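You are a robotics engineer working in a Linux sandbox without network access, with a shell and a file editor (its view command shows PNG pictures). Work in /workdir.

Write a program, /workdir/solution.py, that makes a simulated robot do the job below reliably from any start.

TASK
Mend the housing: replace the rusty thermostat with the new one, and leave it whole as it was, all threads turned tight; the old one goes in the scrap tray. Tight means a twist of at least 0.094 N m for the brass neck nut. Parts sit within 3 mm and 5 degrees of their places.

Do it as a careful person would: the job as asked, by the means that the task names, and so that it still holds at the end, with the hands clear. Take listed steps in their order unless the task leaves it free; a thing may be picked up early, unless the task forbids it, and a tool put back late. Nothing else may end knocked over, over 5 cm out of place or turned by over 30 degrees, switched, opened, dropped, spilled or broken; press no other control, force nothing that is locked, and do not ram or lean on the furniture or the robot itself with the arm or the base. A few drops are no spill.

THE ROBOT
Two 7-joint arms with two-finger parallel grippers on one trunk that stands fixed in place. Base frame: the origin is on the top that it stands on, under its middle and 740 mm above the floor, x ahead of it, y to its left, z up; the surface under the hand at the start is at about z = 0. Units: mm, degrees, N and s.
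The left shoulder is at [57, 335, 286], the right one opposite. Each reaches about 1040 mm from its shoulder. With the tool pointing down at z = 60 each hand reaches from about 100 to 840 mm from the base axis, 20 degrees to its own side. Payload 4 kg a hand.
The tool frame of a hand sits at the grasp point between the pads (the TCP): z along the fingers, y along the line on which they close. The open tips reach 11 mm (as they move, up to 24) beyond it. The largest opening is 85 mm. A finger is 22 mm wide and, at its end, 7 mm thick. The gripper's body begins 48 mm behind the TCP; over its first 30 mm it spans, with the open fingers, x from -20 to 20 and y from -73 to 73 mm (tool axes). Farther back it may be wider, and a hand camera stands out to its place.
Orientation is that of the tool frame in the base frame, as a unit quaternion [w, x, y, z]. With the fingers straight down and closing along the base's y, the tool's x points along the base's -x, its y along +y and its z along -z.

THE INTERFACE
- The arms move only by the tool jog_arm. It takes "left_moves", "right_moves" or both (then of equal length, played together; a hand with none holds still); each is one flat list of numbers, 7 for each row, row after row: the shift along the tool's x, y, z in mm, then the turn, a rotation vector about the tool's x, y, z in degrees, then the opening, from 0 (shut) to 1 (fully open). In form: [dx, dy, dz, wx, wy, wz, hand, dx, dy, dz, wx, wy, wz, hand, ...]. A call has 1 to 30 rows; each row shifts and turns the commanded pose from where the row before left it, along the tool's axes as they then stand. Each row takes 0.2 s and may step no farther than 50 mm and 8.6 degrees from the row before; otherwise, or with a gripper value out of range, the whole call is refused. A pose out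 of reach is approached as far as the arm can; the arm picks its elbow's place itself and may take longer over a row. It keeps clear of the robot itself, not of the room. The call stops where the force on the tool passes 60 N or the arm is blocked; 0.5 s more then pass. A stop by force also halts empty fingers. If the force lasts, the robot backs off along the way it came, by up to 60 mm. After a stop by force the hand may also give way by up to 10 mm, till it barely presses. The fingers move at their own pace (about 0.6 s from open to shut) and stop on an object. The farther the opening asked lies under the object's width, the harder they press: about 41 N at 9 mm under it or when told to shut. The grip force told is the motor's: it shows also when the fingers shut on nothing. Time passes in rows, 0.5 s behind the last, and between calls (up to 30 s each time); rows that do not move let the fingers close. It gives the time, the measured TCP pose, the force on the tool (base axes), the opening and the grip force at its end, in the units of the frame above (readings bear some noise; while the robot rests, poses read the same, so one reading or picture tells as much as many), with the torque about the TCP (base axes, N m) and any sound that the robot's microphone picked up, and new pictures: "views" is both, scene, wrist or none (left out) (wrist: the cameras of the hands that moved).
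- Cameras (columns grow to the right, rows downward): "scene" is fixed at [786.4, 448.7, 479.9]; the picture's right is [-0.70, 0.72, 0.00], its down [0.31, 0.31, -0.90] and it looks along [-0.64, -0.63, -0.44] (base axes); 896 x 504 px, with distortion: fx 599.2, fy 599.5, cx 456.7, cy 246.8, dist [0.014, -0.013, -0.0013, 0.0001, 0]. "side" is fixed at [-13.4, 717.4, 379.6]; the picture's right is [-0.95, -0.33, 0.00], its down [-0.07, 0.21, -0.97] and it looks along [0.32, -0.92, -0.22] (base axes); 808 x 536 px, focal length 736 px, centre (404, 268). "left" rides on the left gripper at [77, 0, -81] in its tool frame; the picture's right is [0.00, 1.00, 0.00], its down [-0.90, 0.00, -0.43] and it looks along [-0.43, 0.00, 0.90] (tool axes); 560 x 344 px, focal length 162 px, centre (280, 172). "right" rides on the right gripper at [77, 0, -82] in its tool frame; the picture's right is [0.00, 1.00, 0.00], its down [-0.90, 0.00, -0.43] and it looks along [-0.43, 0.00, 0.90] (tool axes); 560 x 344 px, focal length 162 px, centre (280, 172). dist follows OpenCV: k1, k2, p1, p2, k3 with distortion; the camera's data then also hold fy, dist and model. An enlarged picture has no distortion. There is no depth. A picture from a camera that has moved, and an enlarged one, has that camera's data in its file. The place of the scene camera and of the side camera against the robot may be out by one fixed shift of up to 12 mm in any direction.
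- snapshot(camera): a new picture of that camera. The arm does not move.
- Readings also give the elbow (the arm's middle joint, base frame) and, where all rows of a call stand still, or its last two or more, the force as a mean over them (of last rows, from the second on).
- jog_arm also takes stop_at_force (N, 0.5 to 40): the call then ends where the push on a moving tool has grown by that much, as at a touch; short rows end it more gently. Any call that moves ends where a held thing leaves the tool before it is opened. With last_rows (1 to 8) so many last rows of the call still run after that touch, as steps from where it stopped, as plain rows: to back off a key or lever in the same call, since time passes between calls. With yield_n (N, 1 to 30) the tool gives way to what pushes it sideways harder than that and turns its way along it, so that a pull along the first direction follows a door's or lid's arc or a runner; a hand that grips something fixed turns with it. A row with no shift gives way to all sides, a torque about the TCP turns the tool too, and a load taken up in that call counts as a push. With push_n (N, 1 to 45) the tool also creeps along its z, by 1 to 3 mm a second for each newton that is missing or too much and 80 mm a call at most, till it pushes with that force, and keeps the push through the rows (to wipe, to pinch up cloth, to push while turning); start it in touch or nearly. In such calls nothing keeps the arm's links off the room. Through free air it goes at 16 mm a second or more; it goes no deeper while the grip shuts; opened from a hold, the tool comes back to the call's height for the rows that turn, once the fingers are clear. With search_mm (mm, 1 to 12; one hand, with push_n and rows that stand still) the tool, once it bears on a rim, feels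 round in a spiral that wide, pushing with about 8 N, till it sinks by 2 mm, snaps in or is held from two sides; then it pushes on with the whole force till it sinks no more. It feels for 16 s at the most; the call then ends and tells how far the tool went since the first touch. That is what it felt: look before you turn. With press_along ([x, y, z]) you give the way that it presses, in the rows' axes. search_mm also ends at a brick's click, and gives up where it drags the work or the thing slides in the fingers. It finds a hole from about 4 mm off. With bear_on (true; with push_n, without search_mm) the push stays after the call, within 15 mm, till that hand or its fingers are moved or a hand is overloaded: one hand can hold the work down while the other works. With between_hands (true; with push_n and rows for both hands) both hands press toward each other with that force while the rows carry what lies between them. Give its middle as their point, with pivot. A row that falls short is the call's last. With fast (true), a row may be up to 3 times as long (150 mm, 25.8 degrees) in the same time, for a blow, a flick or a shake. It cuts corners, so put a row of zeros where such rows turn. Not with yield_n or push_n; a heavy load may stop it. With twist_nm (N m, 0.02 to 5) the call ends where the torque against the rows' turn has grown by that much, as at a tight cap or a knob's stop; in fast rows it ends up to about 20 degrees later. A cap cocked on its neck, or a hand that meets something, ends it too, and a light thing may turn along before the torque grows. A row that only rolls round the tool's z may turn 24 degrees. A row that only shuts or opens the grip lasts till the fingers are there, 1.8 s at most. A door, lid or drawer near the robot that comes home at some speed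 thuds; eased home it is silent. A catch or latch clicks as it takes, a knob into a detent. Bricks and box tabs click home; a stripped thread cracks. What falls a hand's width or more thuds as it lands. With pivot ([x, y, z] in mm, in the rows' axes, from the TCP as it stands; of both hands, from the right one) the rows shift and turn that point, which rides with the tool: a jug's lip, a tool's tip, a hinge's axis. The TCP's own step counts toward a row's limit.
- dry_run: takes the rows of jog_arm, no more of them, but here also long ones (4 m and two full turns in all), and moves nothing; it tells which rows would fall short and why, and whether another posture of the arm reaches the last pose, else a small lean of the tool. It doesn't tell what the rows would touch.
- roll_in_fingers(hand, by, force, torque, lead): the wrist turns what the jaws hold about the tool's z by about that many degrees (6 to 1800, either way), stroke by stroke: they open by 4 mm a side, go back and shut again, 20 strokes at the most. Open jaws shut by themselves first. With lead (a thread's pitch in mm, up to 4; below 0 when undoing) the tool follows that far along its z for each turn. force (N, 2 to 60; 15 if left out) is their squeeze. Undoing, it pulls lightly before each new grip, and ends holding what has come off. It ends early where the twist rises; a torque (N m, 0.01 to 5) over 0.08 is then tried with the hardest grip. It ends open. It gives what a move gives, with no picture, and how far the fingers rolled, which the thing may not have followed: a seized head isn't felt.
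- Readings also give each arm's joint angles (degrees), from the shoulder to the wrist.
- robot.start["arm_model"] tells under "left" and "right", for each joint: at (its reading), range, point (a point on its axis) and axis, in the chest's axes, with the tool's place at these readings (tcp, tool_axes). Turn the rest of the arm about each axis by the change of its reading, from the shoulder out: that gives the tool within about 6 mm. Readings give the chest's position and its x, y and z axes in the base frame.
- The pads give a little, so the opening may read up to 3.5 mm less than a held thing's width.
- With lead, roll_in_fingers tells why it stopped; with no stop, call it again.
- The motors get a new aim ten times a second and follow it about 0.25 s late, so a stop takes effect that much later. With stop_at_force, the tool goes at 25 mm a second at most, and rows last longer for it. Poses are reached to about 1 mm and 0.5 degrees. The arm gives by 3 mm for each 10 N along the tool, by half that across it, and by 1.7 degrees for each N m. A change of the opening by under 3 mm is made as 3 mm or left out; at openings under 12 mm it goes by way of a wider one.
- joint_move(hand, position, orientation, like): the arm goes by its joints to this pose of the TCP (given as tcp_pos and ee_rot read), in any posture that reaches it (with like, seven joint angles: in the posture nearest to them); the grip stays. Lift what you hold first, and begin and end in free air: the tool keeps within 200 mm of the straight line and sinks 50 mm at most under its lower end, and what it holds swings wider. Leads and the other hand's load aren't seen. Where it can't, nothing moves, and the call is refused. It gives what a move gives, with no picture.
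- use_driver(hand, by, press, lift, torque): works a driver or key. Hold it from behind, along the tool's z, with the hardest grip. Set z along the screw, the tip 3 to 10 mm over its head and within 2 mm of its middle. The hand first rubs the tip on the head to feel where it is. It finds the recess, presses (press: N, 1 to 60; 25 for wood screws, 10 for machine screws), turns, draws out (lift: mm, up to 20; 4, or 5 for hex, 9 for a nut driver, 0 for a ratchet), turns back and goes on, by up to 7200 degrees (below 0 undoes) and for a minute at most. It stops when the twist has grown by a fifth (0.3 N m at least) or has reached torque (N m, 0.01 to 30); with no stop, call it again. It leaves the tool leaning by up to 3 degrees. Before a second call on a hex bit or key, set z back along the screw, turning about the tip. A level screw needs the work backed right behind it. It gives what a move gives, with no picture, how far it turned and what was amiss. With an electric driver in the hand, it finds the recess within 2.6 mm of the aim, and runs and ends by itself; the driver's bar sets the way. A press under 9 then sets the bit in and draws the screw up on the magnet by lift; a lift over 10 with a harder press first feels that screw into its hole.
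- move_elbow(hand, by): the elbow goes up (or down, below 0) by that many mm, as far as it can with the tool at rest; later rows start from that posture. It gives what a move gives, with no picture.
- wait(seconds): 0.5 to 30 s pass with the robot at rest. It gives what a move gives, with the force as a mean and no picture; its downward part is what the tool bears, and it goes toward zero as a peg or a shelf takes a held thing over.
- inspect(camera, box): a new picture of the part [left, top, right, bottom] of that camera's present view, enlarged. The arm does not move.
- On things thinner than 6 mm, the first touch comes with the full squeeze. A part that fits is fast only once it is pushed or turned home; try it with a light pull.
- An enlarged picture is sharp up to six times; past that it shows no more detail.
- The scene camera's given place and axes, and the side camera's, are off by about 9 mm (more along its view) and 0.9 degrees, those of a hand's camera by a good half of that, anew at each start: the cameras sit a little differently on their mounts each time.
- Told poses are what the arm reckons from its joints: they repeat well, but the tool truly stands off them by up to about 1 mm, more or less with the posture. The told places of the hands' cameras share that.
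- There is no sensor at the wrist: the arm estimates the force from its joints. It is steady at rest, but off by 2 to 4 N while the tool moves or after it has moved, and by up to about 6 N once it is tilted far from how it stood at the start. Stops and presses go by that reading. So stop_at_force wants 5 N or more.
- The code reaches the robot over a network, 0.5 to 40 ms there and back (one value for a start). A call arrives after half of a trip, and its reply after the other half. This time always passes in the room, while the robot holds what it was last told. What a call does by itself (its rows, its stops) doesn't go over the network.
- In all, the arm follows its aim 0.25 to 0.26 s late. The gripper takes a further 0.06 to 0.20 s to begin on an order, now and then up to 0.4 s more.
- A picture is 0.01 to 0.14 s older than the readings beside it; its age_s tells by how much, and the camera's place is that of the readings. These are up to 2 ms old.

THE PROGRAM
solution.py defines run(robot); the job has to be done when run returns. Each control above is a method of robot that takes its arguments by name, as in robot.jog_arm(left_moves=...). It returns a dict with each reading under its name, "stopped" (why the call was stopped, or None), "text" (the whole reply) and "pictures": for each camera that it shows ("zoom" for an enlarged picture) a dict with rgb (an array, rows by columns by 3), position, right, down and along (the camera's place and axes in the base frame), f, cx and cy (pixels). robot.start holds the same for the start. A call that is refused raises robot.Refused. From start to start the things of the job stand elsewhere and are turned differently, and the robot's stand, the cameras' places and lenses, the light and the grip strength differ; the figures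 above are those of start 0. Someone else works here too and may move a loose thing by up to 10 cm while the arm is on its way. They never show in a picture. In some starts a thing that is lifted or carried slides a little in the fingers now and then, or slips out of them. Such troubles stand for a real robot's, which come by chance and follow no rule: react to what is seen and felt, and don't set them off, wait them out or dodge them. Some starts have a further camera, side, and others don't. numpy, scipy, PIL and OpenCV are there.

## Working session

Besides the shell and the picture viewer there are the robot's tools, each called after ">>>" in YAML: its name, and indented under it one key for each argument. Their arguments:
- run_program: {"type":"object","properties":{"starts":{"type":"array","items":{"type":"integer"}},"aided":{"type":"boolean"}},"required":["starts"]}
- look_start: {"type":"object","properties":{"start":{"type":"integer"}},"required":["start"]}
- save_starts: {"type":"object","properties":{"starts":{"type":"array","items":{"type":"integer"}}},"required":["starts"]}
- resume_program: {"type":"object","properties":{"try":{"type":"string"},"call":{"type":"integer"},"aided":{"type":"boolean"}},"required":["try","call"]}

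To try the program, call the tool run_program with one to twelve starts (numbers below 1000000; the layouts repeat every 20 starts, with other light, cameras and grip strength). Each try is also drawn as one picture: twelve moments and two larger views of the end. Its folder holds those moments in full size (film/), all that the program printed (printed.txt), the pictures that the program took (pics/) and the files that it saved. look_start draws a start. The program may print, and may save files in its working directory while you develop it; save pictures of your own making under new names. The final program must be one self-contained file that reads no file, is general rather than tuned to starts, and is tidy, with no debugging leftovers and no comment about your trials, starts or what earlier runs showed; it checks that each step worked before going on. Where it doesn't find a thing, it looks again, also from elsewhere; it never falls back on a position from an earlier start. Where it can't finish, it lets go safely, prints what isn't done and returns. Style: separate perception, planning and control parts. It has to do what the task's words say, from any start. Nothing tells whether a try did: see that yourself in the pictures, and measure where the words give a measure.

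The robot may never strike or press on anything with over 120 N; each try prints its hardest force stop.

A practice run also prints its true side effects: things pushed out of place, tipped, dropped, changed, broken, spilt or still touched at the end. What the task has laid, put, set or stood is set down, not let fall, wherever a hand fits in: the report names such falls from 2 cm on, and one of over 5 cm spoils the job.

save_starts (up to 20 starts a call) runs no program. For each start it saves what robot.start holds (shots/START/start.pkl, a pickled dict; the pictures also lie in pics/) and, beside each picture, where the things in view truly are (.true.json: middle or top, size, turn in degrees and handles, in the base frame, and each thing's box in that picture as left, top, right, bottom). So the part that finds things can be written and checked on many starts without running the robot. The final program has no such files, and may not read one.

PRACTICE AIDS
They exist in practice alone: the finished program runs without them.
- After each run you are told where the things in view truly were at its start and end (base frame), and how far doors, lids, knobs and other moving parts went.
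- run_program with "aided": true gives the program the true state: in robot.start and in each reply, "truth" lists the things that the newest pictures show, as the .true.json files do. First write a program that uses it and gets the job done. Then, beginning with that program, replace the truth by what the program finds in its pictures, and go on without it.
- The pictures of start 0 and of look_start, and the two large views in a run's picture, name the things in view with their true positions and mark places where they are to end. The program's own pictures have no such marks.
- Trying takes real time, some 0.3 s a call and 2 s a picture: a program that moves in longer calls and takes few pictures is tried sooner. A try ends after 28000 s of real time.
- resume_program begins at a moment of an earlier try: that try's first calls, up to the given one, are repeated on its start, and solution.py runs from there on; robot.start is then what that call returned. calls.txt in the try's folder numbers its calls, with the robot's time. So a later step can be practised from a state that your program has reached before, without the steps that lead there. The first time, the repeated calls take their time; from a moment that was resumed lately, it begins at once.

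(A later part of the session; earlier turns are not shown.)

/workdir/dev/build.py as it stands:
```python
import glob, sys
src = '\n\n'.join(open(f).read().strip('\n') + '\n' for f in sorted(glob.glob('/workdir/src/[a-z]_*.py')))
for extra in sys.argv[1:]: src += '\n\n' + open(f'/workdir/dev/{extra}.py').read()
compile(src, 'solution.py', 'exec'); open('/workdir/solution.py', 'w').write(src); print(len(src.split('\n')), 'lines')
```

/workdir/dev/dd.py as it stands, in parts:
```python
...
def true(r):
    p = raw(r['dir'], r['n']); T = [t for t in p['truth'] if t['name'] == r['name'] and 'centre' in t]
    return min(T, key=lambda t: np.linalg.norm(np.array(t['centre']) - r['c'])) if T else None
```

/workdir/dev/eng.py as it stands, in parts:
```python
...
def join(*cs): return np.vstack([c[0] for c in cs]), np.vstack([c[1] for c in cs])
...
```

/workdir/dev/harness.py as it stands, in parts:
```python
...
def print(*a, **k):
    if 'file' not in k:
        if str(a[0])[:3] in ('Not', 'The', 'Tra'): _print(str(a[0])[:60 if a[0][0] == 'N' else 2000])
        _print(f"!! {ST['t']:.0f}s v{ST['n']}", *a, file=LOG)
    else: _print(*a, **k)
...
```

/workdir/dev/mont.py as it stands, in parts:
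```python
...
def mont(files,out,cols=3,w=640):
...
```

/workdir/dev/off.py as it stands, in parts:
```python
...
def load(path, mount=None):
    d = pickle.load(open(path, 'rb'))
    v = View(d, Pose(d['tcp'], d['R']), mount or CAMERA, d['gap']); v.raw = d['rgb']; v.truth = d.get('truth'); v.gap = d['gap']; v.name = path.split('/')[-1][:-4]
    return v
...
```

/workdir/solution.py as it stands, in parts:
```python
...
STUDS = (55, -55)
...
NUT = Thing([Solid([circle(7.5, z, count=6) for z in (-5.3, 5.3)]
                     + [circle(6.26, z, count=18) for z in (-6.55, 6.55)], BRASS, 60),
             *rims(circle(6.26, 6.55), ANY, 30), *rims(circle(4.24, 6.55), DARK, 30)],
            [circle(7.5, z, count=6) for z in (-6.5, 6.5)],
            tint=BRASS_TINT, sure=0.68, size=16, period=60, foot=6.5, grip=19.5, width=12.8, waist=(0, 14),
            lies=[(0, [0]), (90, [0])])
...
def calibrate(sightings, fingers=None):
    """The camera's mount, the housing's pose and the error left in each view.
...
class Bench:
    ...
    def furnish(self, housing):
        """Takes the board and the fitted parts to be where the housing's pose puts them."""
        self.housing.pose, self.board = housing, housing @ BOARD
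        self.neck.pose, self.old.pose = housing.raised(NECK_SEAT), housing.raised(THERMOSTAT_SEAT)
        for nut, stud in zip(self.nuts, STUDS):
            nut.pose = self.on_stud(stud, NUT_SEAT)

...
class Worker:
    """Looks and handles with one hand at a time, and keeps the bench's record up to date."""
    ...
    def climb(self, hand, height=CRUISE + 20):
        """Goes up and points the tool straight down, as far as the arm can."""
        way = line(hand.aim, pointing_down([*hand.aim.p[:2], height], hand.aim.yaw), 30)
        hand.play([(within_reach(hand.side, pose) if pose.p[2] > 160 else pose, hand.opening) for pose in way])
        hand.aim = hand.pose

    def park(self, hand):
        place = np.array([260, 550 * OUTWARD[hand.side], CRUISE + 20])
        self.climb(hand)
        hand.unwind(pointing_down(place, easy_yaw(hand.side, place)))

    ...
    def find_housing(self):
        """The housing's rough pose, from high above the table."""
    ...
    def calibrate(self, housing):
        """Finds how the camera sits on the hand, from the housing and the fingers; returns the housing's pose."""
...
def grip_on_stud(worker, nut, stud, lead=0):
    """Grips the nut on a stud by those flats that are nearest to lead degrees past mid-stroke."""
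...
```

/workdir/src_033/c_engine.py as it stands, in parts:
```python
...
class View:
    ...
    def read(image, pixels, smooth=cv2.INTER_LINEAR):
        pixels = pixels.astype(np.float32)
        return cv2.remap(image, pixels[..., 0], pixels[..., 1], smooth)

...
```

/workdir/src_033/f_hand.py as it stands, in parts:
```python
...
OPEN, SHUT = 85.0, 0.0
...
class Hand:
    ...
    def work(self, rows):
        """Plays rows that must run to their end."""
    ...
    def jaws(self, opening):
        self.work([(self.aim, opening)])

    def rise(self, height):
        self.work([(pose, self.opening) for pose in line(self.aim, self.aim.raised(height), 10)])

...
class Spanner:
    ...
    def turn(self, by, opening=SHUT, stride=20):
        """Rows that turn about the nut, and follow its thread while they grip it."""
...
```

```bash
cd /workdir && sed -n '/^class Spanner/,$p' src/f_hand.py; tail -25 runs/033_start548/calls.txt | cut -c1-200
```

```text
class Spanner:
    """A hand that turns a nut in strokes of one flat; way is 1 to undo it and -1 to do it up."""

    def __init__(self, hand, place, yaw, middle):
        self.hand, self.place, self.yaw, self.middle = hand, np.array(place, float), yaw, middle

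    def turn(self, by, opening=SHUT, stride=20):
        """Rows that turn about the nut, and follow its thread while they grip it."""
        count, rows = int(np.ceil(abs(by) / stride - 1e-6)), []
        for _ in range(count):
            self.yaw += by / count
            self.place[2] += PITCH * by / count / 360 if opening == SHUT else 0
            rows.append((pointing_down(self.place, self.yaw), opening))
        return rows

    def regrip(self, way, stride=20):
        here = pointing_down(self.place, self.yaw)
        back = self.turn(-60 * way, NUT.opening - 2, stride)
        return [(here, NUT.opening - 2), *back, (back[-1][0], SHUT)]

    def finish_stroke(self, way):
        rest = self.middle + 30 * way - self.yaw
        if abs(rest) > 0.5:
            self.hand.work(self.turn(rest))

    def strokes(self, way, count):
        for done in range(0, count, 3):
            self.hand.work([row for _ in range(min(count - done, 3)) for row in self.regrip(way) + self.turn(60 * way)])
            if abs(self.hand.gap - NUT.width) > 0.8:
                raise Mishap("the nut does not follow the fingers")

    def comes_away(self):
        """Pulls lightly; if the nut holds on, the hand goes back."""
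        hand = self.hand
        here, height = hand.aim, hand.pose.p[2]
        hand.work([(here.raised(4), SHUT)])
        if hand.pose.p[2] - height > 2.2:
            return True
        hand.work([(here, SHUT)])
        return False

    def turn_home(self, wedge):
        """Turns on in small steps until the nut's twist has wedged the jaws open by that much."""
        narrowest = min(self.hand.gap, NUT.width + 0.4)
        for _ in range(160):
            if self.yaw < self.middle - 29:
                self.hand.work(self.regrip(-1, 6))
            self.hand.work(self.turn(-6, stride=6))
            narrowest = min(narrowest, self.hand.gap)
            if self.hand.gap > narrowest + wedge:
                return
        raise Mishap("the nut does not get tight")

    def holding_twist(self, count=24):
        """The twist that the nut withstands, and the standard error of that figure.

        It is what short turns take with the jaws shut, less what they take with the jaws open.
        """
        shut, opened = [], []
        for opening, twists in ((SHUT, shut), (NUT.opening, opened)):
            self.hand.jaws(opening)
            for _ in range(count):
                self.hand.work(self.turn(6, opening, 6) + self.turn(-6, opening, 6))
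                twists.append(self.hand.twist)
        return np.mean(shut) - np.mean(opened), np.sqrt((np.var(shut) + np.var(opened)) / (count - 1))
431 829.2 s jog_arm
432 830.1 s jog_arm
433 831.0 s jog_arm
434 831.9 s jog_arm
435 832.8 s jog_arm
436 833.8 s jog_arm
437 834.7 s jog_arm
438 835.6 s jog_arm
439 836.5 s jog_arm
440 837.4 s jog_arm
441 838.4 s jog_arm
442 839.3 s jog_arm
443 840.2 s jog_arm
444 841.1 s jog_arm
445 842.0 s jog_arm
446 843.0 s jog_arm
447 844.3 s jog_arm
448 845.8 s jog_arm
449 845.8 s inspect
450 845.9 s inspect
451 851.0 s jog_arm
452 851.0 s snapshot
453 851.0 s inspect
454 851.2 s inspect
455 852.5 s jog_arm
```

```bash
cd /workdir && python - <<'E'
import glob, json, re
for f in sorted(glob.glob('shots/*/*.true.json'))[:3] + sorted(glob.glob('shots/*/pics/*.true.json'))[:2]:
    d = json.load(open(f)); print(f, str(d)[:700]); print()
E
for s in 540 541 542 543 544 545 546 547 548 549 550 551; do ls runs/033_start$s/pics/*zoom.png | sort -t/ -k4 -n | tail -4 | tr '\n' ' '; echo; done; cat dev/mont.py
```

```text
shots/0/pics/000_left.true.json {'time_s': 0.0, 'things': [{'name': 'new thermostat', 'centre': [397.0, 87.0, 35.0], 'size': [54.0, 54.0, 46.0], 'yaw': -8.0, 'tilt': 0, 'foot_top_z': [12.0, 58.0], 'box': [220, 111, 242, 133]}, {'name': 'outlet neck', 'centre': [218.0, 20.0, 107.0], 'size': [134.0, 75.0, 83.0], 'yaw': -90.0, 'tilt': 0, 'foot_top_z': [65.0, 148.0], 'box': [139, 0, 215, 48]}, {'name': 'brass neck nut', 'centre': [217.0, 75.0, 81.0], 'size': [13.0, 15.0, 13.0], 'yaw': -90.0, 'tilt': 0, 'foot_top_z': [75.0, 88.0], 'box': [199, 14, 210, 27]}, {'name': 'brass neck nut', 'centre': [217.0, -35.0, 81.0], 'size': [13.0, 15.0, 13.0], 'yaw': -90.0, 'tilt': 0, 'foot_top_z': [75.0, 88.0], 'box': [135, 13, 144, 26]}, {'na

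shots/0/pics/000_right.true.json {'time_s': 0.0, 'things': [{'name': 'new thermostat', 'centre': [397.0, 87.0, 35.0], 'size': [54.0, 54.0, 46.0], 'yaw': -8.0, 'tilt': 0, 'foot_top_z': [12.0, 58.0], 'box': [355, 136, 376, 156]}, {'name': 'outlet neck', 'centre': [218.0, 20.0, 107.0], 'size': [134.0, 75.0, 83.0], 'yaw': -90.0, 'tilt': 0, 'foot_top_z': [65.0, 148.0], 'box': [327, 41, 394, 85]}, {'name': 'brass neck nut', 'centre': [217.0, 75.0, 81.0], 'size': [13.0, 15.0, 13.0], 'yaw': -90.0, 'tilt': 0, 'foot_top_z': [75.0, 88.0], 'box': [386, 59, 397, 69]}, {'name': 'brass neck nut', 'centre': [217.0, -35.0, 81.0], 'size': [13.0, 15.0, 13.0], 'yaw': -90.0, 'tilt': 0, 'foot_top_z': [75.0, 88.0], 'box': [331, 58, 340, 68]}, {'n

runs/033_start540/pics/580_zoom.png runs/033_start540/pics/581_zoom.png runs/033_start540/pics/584_zoom.png runs/033_start540/pics/585_zoom.png 
runs/033_start541/pics/545_zoom.png runs/033_start541/pics/546_zoom.png runs/033_start541/pics/549_zoom.png runs/033_start541/pics/550_zoom.png 
runs/033_start542/pics/572_zoom.png runs/033_start542/pics/573_zoom.png runs/033_start542/pics/577_zoom.png runs/033_start542/pics/578_zoom.png 
runs/033_start543/pics/551_zoom.png runs/033_start543/pics/552_zoom.png runs/033_start543/pics/555_zoom.png runs/033_start543/pics/556_zoom.png 
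runs/033_start544/pics/554_zoom.png runs/033_start544/pics/555_zoom.png runs/033_start544/pics/558_zoom.png runs/033_start544/pics/559_zoom.png 
runs/033_start545/pics/482_zoom.png runs/033_start545/pics/483_zoom.png runs/033_start545/pics/487_zoom.png runs/033_start545/pics/488_zoom.png 
runs/033_start546/pics/478_zoom.png runs/033_start546/pics/479_zoom.png runs/033_start546/pics/482_zoom.png runs/033_start546/pics/483_zoom.png 
runs/033_start547/pics/491_zoom.png runs/033_start547/pics/492_zoom.png runs/033_start547/pics/495_zoom.png runs/033_start547/pics/496_zoom.png 
runs/033_start548/pics/496_zoom.png runs/033_start548/pics/497_zoom.png runs/033_start548/pics/500_zoom.png runs/033_start548/pics/501_zoom.png 
runs/033_start549/pics/476_zoom.png runs/033_start549/pics/477_zoom.png runs/033_start549/pics/481_zoom.png runs/033_start549/pics/482_zoom.png 
runs/033_start550/pics/476_zoom.png runs/033_start550/pics/477_zoom.png runs/033_start550/pics/481_zoom.png runs/033_start550/pics/482_zoom.png 
runs/033_start551/pics/475_zoom.png runs/033_start551/pics/476_zoom.png runs/033_start551/pics/479_zoom.png runs/033_start551/pics/480_zoom.png 
import sys,cv2,numpy as np,os
def mont(files,out,cols=3,w=640):
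    ims=[]
    for f in files:
        im=cv2.imread(f) if isinstance(f,str) else f
        h=int(w*344/560)
        s=min(w/im.shape[1],h/im.shape[0])
        im=cv2.resize(im,None,fx=s,fy=s,interpolation=cv2.INTER_AREA if s<1 else cv2.INTER_CUBIC)
        c=np.zeros((h,w,3),np.uint8); c[:im.shape[0],:im.shape[1]]=im[:h,:w]
        if isinstance(f,str): cv2.putText(c,os.path.basename(f)[:-4],(5,18),0,0.55,(0,255,255),1,cv2.LINE_AA)
        ims.append(c)
    while len(ims)%cols: ims.append(np.zeros_like(ims[0]))
    cv2.imwrite(out,np.vstack([np.hstack(ims[i:i+cols]) for i in range(0,len(ims),cols)]))
if __name__=='__main__':
    mont(sys.argv[4:],sys.argv[1],int(sys.argv[2]),int(sys.argv[3]))
```

```bash
cd /workdir && grep -n "twist" src/f_hand.py | head && cat > dev/undo.py <<'E'
def run(robot):
    worker = Worker(robot)
    bench = worker.bench
    for hand in worker.hands:
        if hand is not worker.hand:
            worker.park(hand)
    bench.furnish(worker.find_housing())
    bench.furnish(worker.calibrate(bench.housing.pose))
    for nut, stud in zip(bench.nuts, STUDS):
        sp = grip_on_stud(worker, nut, stud, lead=-10)
        hand = worker.hand
        def sample(opening, n):
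            t = []
            for _ in range(n):
                hand.work(sp.turn(-3, opening, 6) + sp.turn(3, opening, 6))
                t.append(hand.twist)
            return np.mean(t)
        y0 = nut.pose.yaw
        out = []
        for k in range(12):
            hand.work(sp.turn(3, SHUT, 6))
            out.append((3 * k + 3, sample(SHUT, 14), hand.gap))
        hand.jaws(NUT.opening)
        base = sample(NUT.opening, 30)
        print(stud, 'z', round(nut.pose.p[2], 1), 'base', round(base, 2), ' '.join(f'{a}:{t - base:.2f}/{g:.1f}' for a, t, g in out))
        hand.rise(35)
    worker.climb(worker.hand)
E
python dev/build.py undo
```

```text
23:        self.twist = reply[self.side + "_torque"][2]
81:    def is_twisted(self):
151:        """Turns on in small steps until the nut's twist has wedged the jaws open by that much."""
162:    def holding_twist(self, count=24):
163:        """The twist that the nut withstands, and the standard error of that figure.
168:        for opening, twists in ((SHUT, shut), (NUT.opening, opened)):
172:                twists.append(self.hand.twist)
1838 lines
```

>>> resume_program:
  try: "033_start548"
  call: 455

```text
start 548: the program crashed; ended at 857 s after 6 calls; force stops 0; side effects: none; picture: runs/034_start548/film.png
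truly, at the start (base frame, mm): new thermostat middle [379.0, 122.0, 35.0], turned -115.0 degrees; outlet neck middle [218.0, 20.0, 107.0], turned -90.0 degrees; brass neck nut middle [217.0, 75.0, 81.0], turned -90.0 degrees; brass neck nut middle [217.0, -35.0, 81.0], turned -90.0 degrees; scrap tray top [340.0, -185.0, 16.0], turned -90.0 degrees; thermostat leaflet middle [553.0, -34.0, 133.0], turned -90.0 degrees; scrap tray middle [340.0, -185.0, 26.0], turned -90.0 degrees; thermostat job board middle [290.0, 20.0, 20.0], turned -90.0 degrees; water housing middle [217.0, 20.0, 49.0], turned -90.0 degrees
truly, at the end (base frame, mm): new thermostat middle [217.0, 20.0, 59.0], turned -90.0 degrees; outlet neck middle [218.0, 20.0, 107.0], turned -90.0 degrees; brass neck nut middle [217.0, 75.0, 82.0], turned -45.0 degrees; brass neck nut middle [217.0, -35.0, 82.0], turned -35.0 degrees; rusty thermostat middle [340.0, -186.0, 39.0], turned -90.0 degrees; scrap tray top [340.0, -185.0, 16.0], turned -90.0 degrees; thermostat leaflet middle [553.0, -34.0, 133.0], turned -90.0 degrees; water housing middle [217.0, 20.0, 49.0], turned -90.0 degrees; thermostat job board middle [290.0, 20.0, 20.0], turned -90.0 degrees; scrap tray middle [340.0, -185.0, 26.0], turned -90.0 degrees
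Traceback (most recent call last):
  File "solution.py", line 1817, in run
    bench.furnish(worker.find_housing())
                  ~~~~~~~~~~~~~~~~~~~^^
  File "solution.py", line 1232, in find_housing
    pose = recognise(HOUSING, guess, [hand.look(guess.p, 170)], 65, rise=6, tilt=0.7, doubt=0.12)
                                      ~~~~~~~~~^^^^^^^^^^^^^^
  File "solution.py", line 1076, in look
    full = self.robot.start["pictures"][self.side]
           ~~~~~~~~~~~~~~~~~~~~~~~~~~~~^^^^^^^^^^^
KeyError: 'left'
```

```bash
cd /workdir && grep -n "robot.start" src/*.py && python - <<'E'
s = open('dev/undo.py').read()
s = s.replace("    worker = Worker(robot)\n", "    robot.start['pictures'] = {c: robot.snapshot(camera=c)['pictures'][c] for c in ('left', 'right', 'scene')}\n    worker = Worker(robot)\n")
open('dev/undo.py', 'w').write(s)
E
python dev/build.py undo
```

```text
src/f_hand.py:16:        self.note(robot.start)
src/f_hand.py:98:            full = self.robot.start["pictures"][self.side]
1839 lines
```

>>> resume_program:
  try: "033_start548"
  call: 455

```text
start 548: the program ran to its end; ended at 1288 s after 464 calls; force stops 0; side effects: none; picture: runs/035_start548/film.png
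truly, at the start (base frame, mm): new thermostat middle [379.0, 122.0, 35.0], turned -115.0 degrees; outlet neck middle [218.0, 20.0, 107.0], turned -90.0 degrees; brass neck nut middle [217.0, 75.0, 81.0], turned -90.0 degrees; brass neck nut middle [217.0, -35.0, 81.0], turned -90.0 degrees; scrap tray top [340.0, -185.0, 16.0], turned -90.0 degrees; thermostat leaflet middle [553.0, -34.0, 133.0], turned -90.0 degrees; scrap tray middle [340.0, -185.0, 26.0], turned -90.0 degrees; thermostat job board middle [290.0, 20.0, 20.0], turned -90.0 degrees; water housing middle [217.0, 20.0, 49.0], turned -90.0 degrees
truly, at the end (base frame, mm): outlet neck middle [217.0, 20.0, 107.0], turned -90.0 degrees; brass neck nut middle [217.0, 75.0, 82.0], turned -9.0 degrees; brass neck nut middle [217.0, -35.0, 82.0], turned 2.0 degrees; rusty thermostat middle [340.0, -186.0, 39.0], turned -90.0 degrees; scrap tray top [340.0, -185.0, 16.0], turned -90.0 degrees; water housing middle [217.0, 20.0, 49.0], turned -90.0 degrees; thermostat job board middle [290.0, 20.0, 20.0], turned -90.0 degrees
55 z 81.5 base -0.11 3:-0.13/13.1 6:-0.06/13.1 9:-0.06/12.8 12:-0.07/12.8 15:-0.04/12.8 18:0.01/12.8 21:-0.00/12.8 24:0.01/12.8 27:-0.03/12.8 30:0.01/12.8 33:0.00/12.8 36:-0.05/12.8
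-55 z 81.5 base -0.15 3:-0.07/12.8 6:-0.03/12.8 9:-0.01/12.8 12:0.05/12.8 15:0.03/12.8 18:0.03/12.8 21:0.05/12.8 24:0.04/12.8 27:-0.00/12.8 30:0.01/12.8 33:-0.00/12.8 36:0.05/12.8
```

>>> resume_program:
  try: "033_start548"
  call: 1

```text
start 548: the program ran to its end; ended at 443 s after 464 calls; force stops 0; side effects: none; picture: runs/036_start548/film.png
truly, at the start (base frame, mm): new thermostat middle [379.0, 122.0, 35.0], turned -115.0 degrees; outlet neck middle [218.0, 20.0, 107.0], turned -90.0 degrees; brass neck nut middle [217.0, 75.0, 81.0], turned -90.0 degrees; brass neck nut middle [217.0, -35.0, 81.0], turned -90.0 degrees; scrap tray top [340.0, -185.0, 16.0], turned -90.0 degrees; thermostat leaflet middle [553.0, -34.0, 133.0], turned -90.0 degrees; scrap tray middle [340.0, -185.0, 26.0], turned -90.0 degrees; thermostat job board middle [290.0, 20.0, 20.0], turned -90.0 degrees; water housing middle [217.0, 20.0, 49.0], turned -90.0 degrees
truly, at the end (base frame, mm): new thermostat middle [379.0, 122.0, 35.0], turned -115.0 degrees; outlet neck middle [218.0, 20.0, 107.0], turned -90.0 degrees; brass neck nut middle [217.0, 75.0, 82.0], turned -54.0 degrees; brass neck nut middle [217.0, -35.0, 82.0], turned -53.0 degrees; scrap tray top [340.0, -185.0, 16.0], turned -90.0 degrees; water housing middle [217.0, 20.0, 49.0], turned -90.0 degrees; thermostat job board middle [290.0, 20.0, 20.0], turned -90.0 degrees
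55 z 81.5 base -0.09 3:-0.04/12.8 6:-0.03/12.8 9:0.00/12.8 12:-0.01/12.8 15:0.01/12.8 18:0.04/12.8 21:-0.01/12.8 24:-0.03/12.8 27:-0.02/12.8 30:0.00/12.8 33:0.00/12.8 36:0.03/12.8
-55 z 81.5 base -0.06 3:-0.07/13.1 6:-0.08/12.8 9:-0.07/12.8 12:0.02/12.8 15:-0.04/12.8 18:-0.01/12.8 21:-0.01/12.8 24:0.00/12.8 27:-0.04/12.8 30:-0.01/12.8 33:-0.03/12.8 36:-0.03/12.8
```

```bash
cd /workdir && python dev/build.py && cmp solution.py runs/033_start548/solution.py && cmp solution.py dev/solution_033.py && echo "identical to the version run in 033"
python - <<'E'
import glob, sys
sys.path.insert(0, 'dev')
from mont import mont
import cv2
ims = []
for s in range(540, 552):
    im = cv2.imread(f'runs/033_start{s}/film.png')[620:980, 0:640].copy()
    cv2.putText(im, str(s), (5, 25), 0, 0.9, (0, 255, 255), 2)
    ims.append(im)
mont(ims, 'dev/ends033.png', 3, 600)
E
ls runs/033_start542/pics | sed -n '1,400p' | grep zoom.png | tr '\n' ' '
```

```text
1809 lines
identical to the version run in 033
009_zoom.png 011_zoom.png 014_zoom.png 016_zoom.png 019_zoom.png 022_zoom.png 026_zoom.png 030_zoom.png 031_zoom.png 036_zoom.png 038_zoom.png 041_zoom.png 042_zoom.png 089_zoom.png 092_zoom.png 098_zoom.png 101_zoom.png 102_zoom.png 143_zoom.png 146_zoom.png 152_zoom.png 156_zoom.png 162_zoom.png 164_zoom.png 169_zoom.png 171_zoom.png 177_zoom.png 179_zoom.png 181_zoom.png 186_zoom.png 187_zoom.png 191_zoom.png 196_zoom.png 198_zoom.png 199_zoom.png 204_zoom.png 205_zoom.png 208_zoom.png 213_zoom.png 215_zoom.png 216_zoom.png 221_zoom.png 222_zoom.png 225_zoom.png 230_zoom.png 232_zoom.png 233_zoom.png 291_zoom.png 296_zoom.png 298_zoom.png 299_zoom.png 311_zoom.png 312_zoom.png 445_zoom.png 446_zoom.png 508_zoom.png 509_zoom.png 511_zoom.png 512_zoom.png 572_zoom.png 573_zoom.png 577_zoom.png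 578_zoom.png 
```

View /workdir/dev/ends033.png

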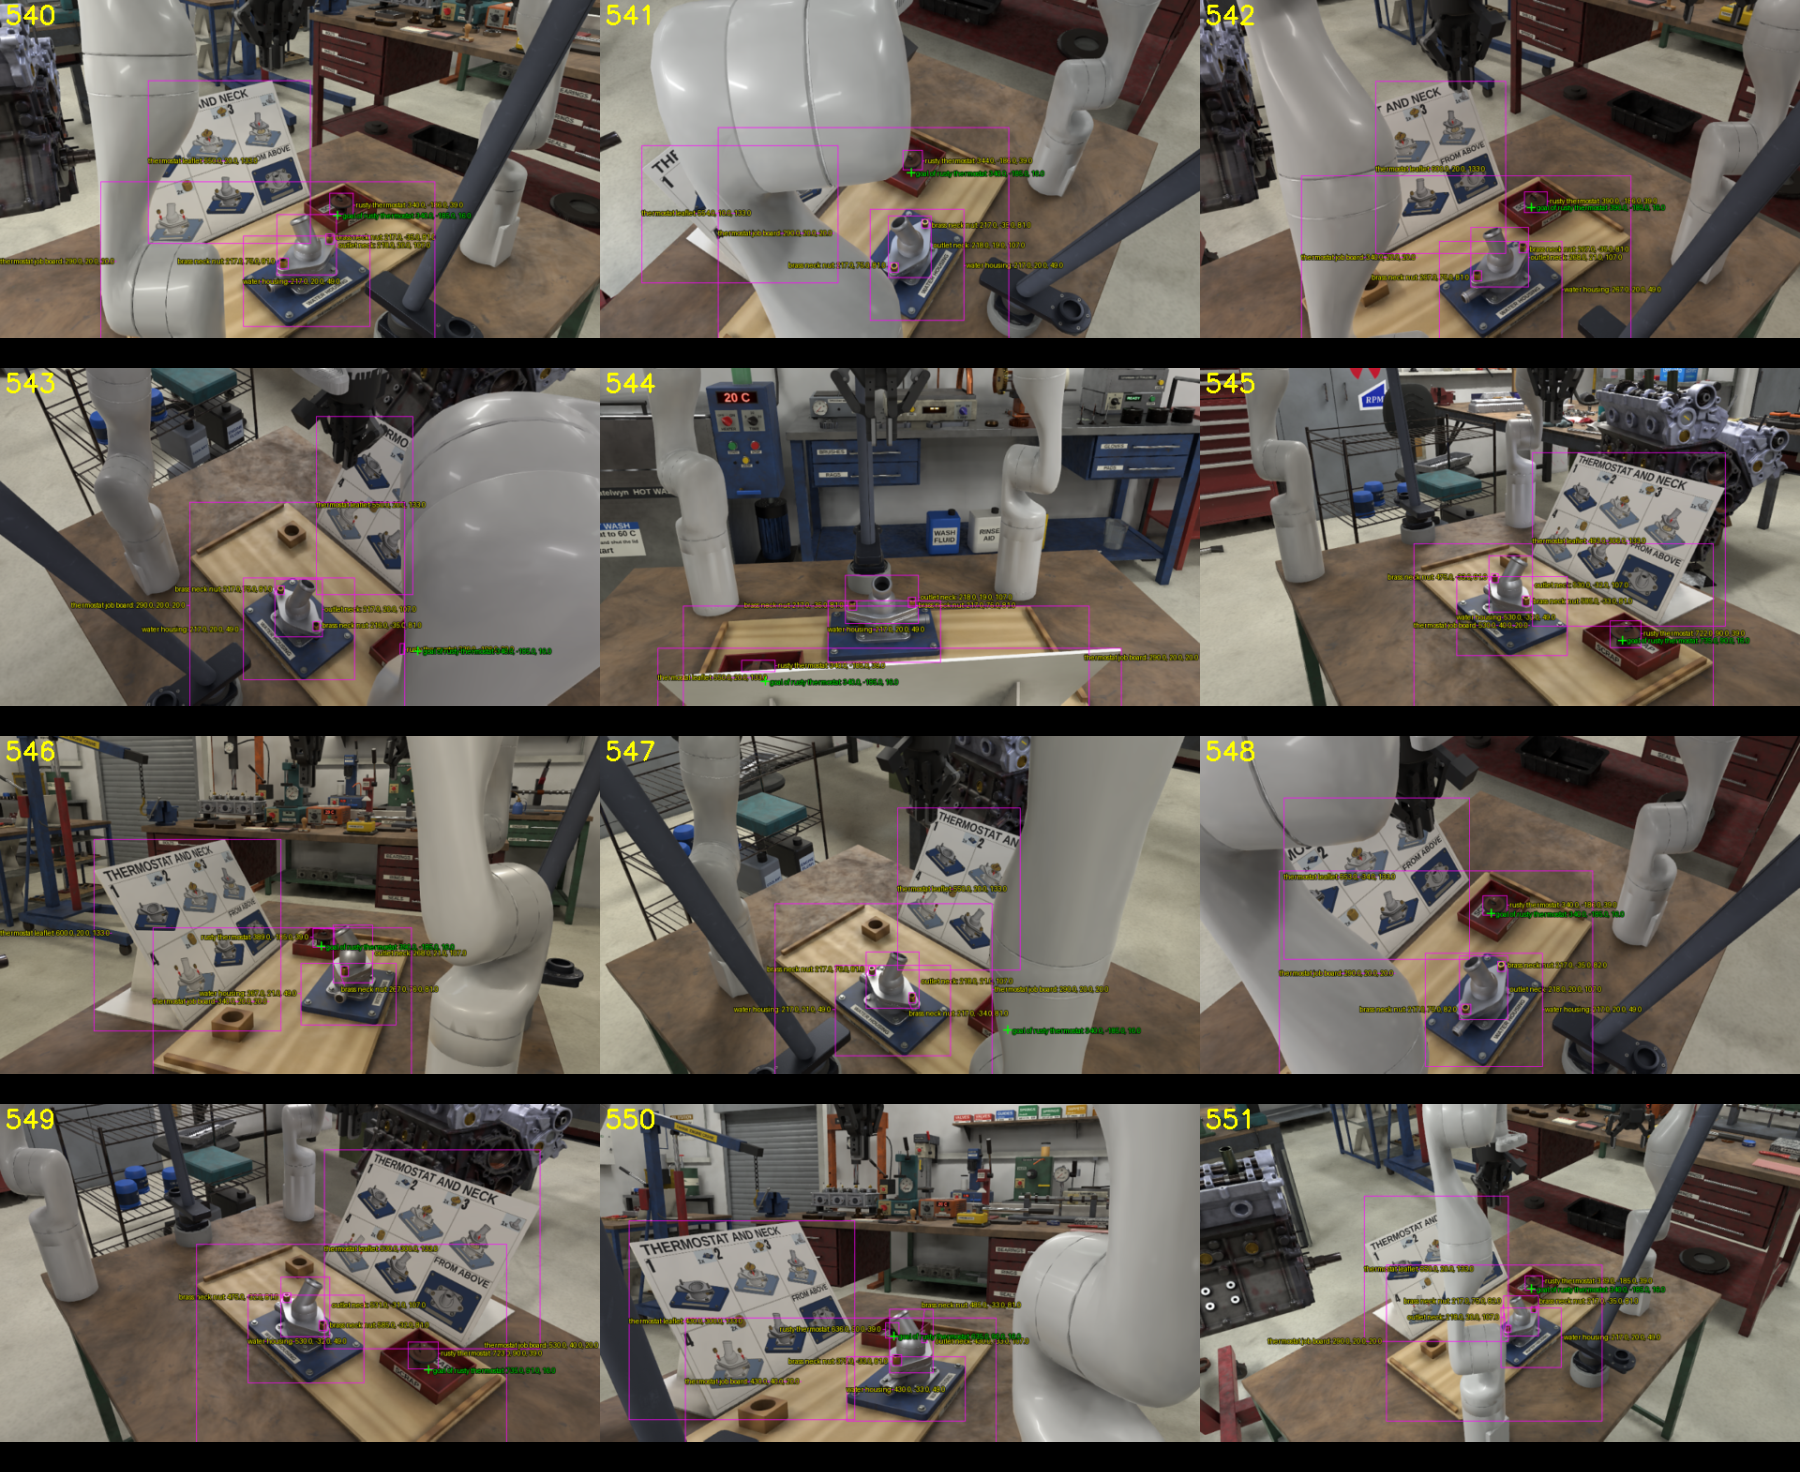

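```bash
cd /workdir && p=runs/033_start542/pics && python dev/mont.py dev/th033.png 3 600 $p/171_zoom.png $p/177_zoom.png $p/191_zoom.png $p/196_zoom.png $p/204_zoom.png $p/205_zoom.png
```

```text
(no output)
```

View /workdir/dev/th033.png

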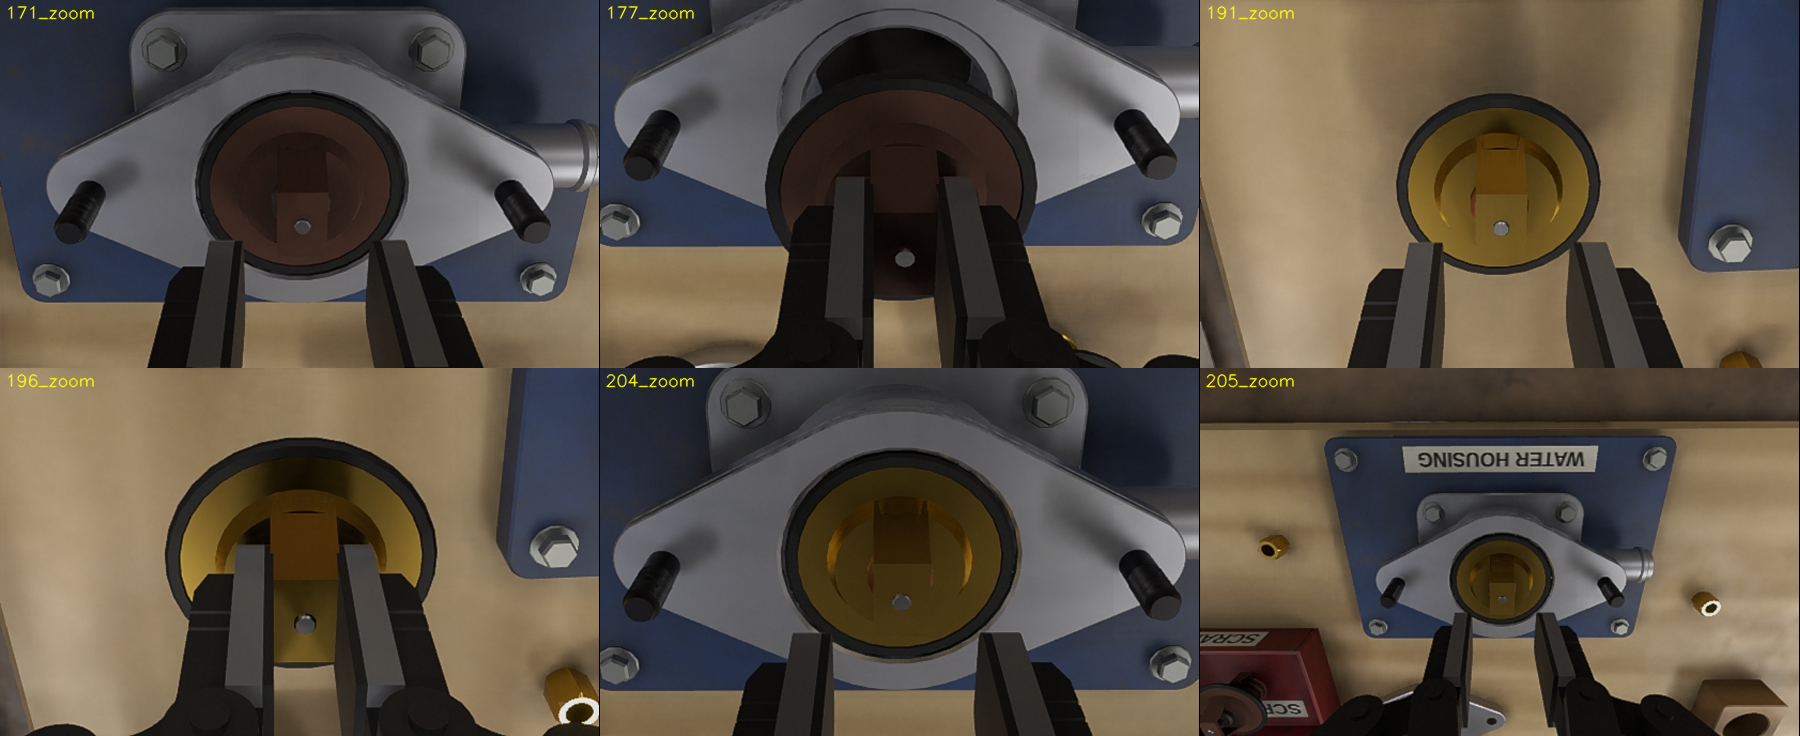

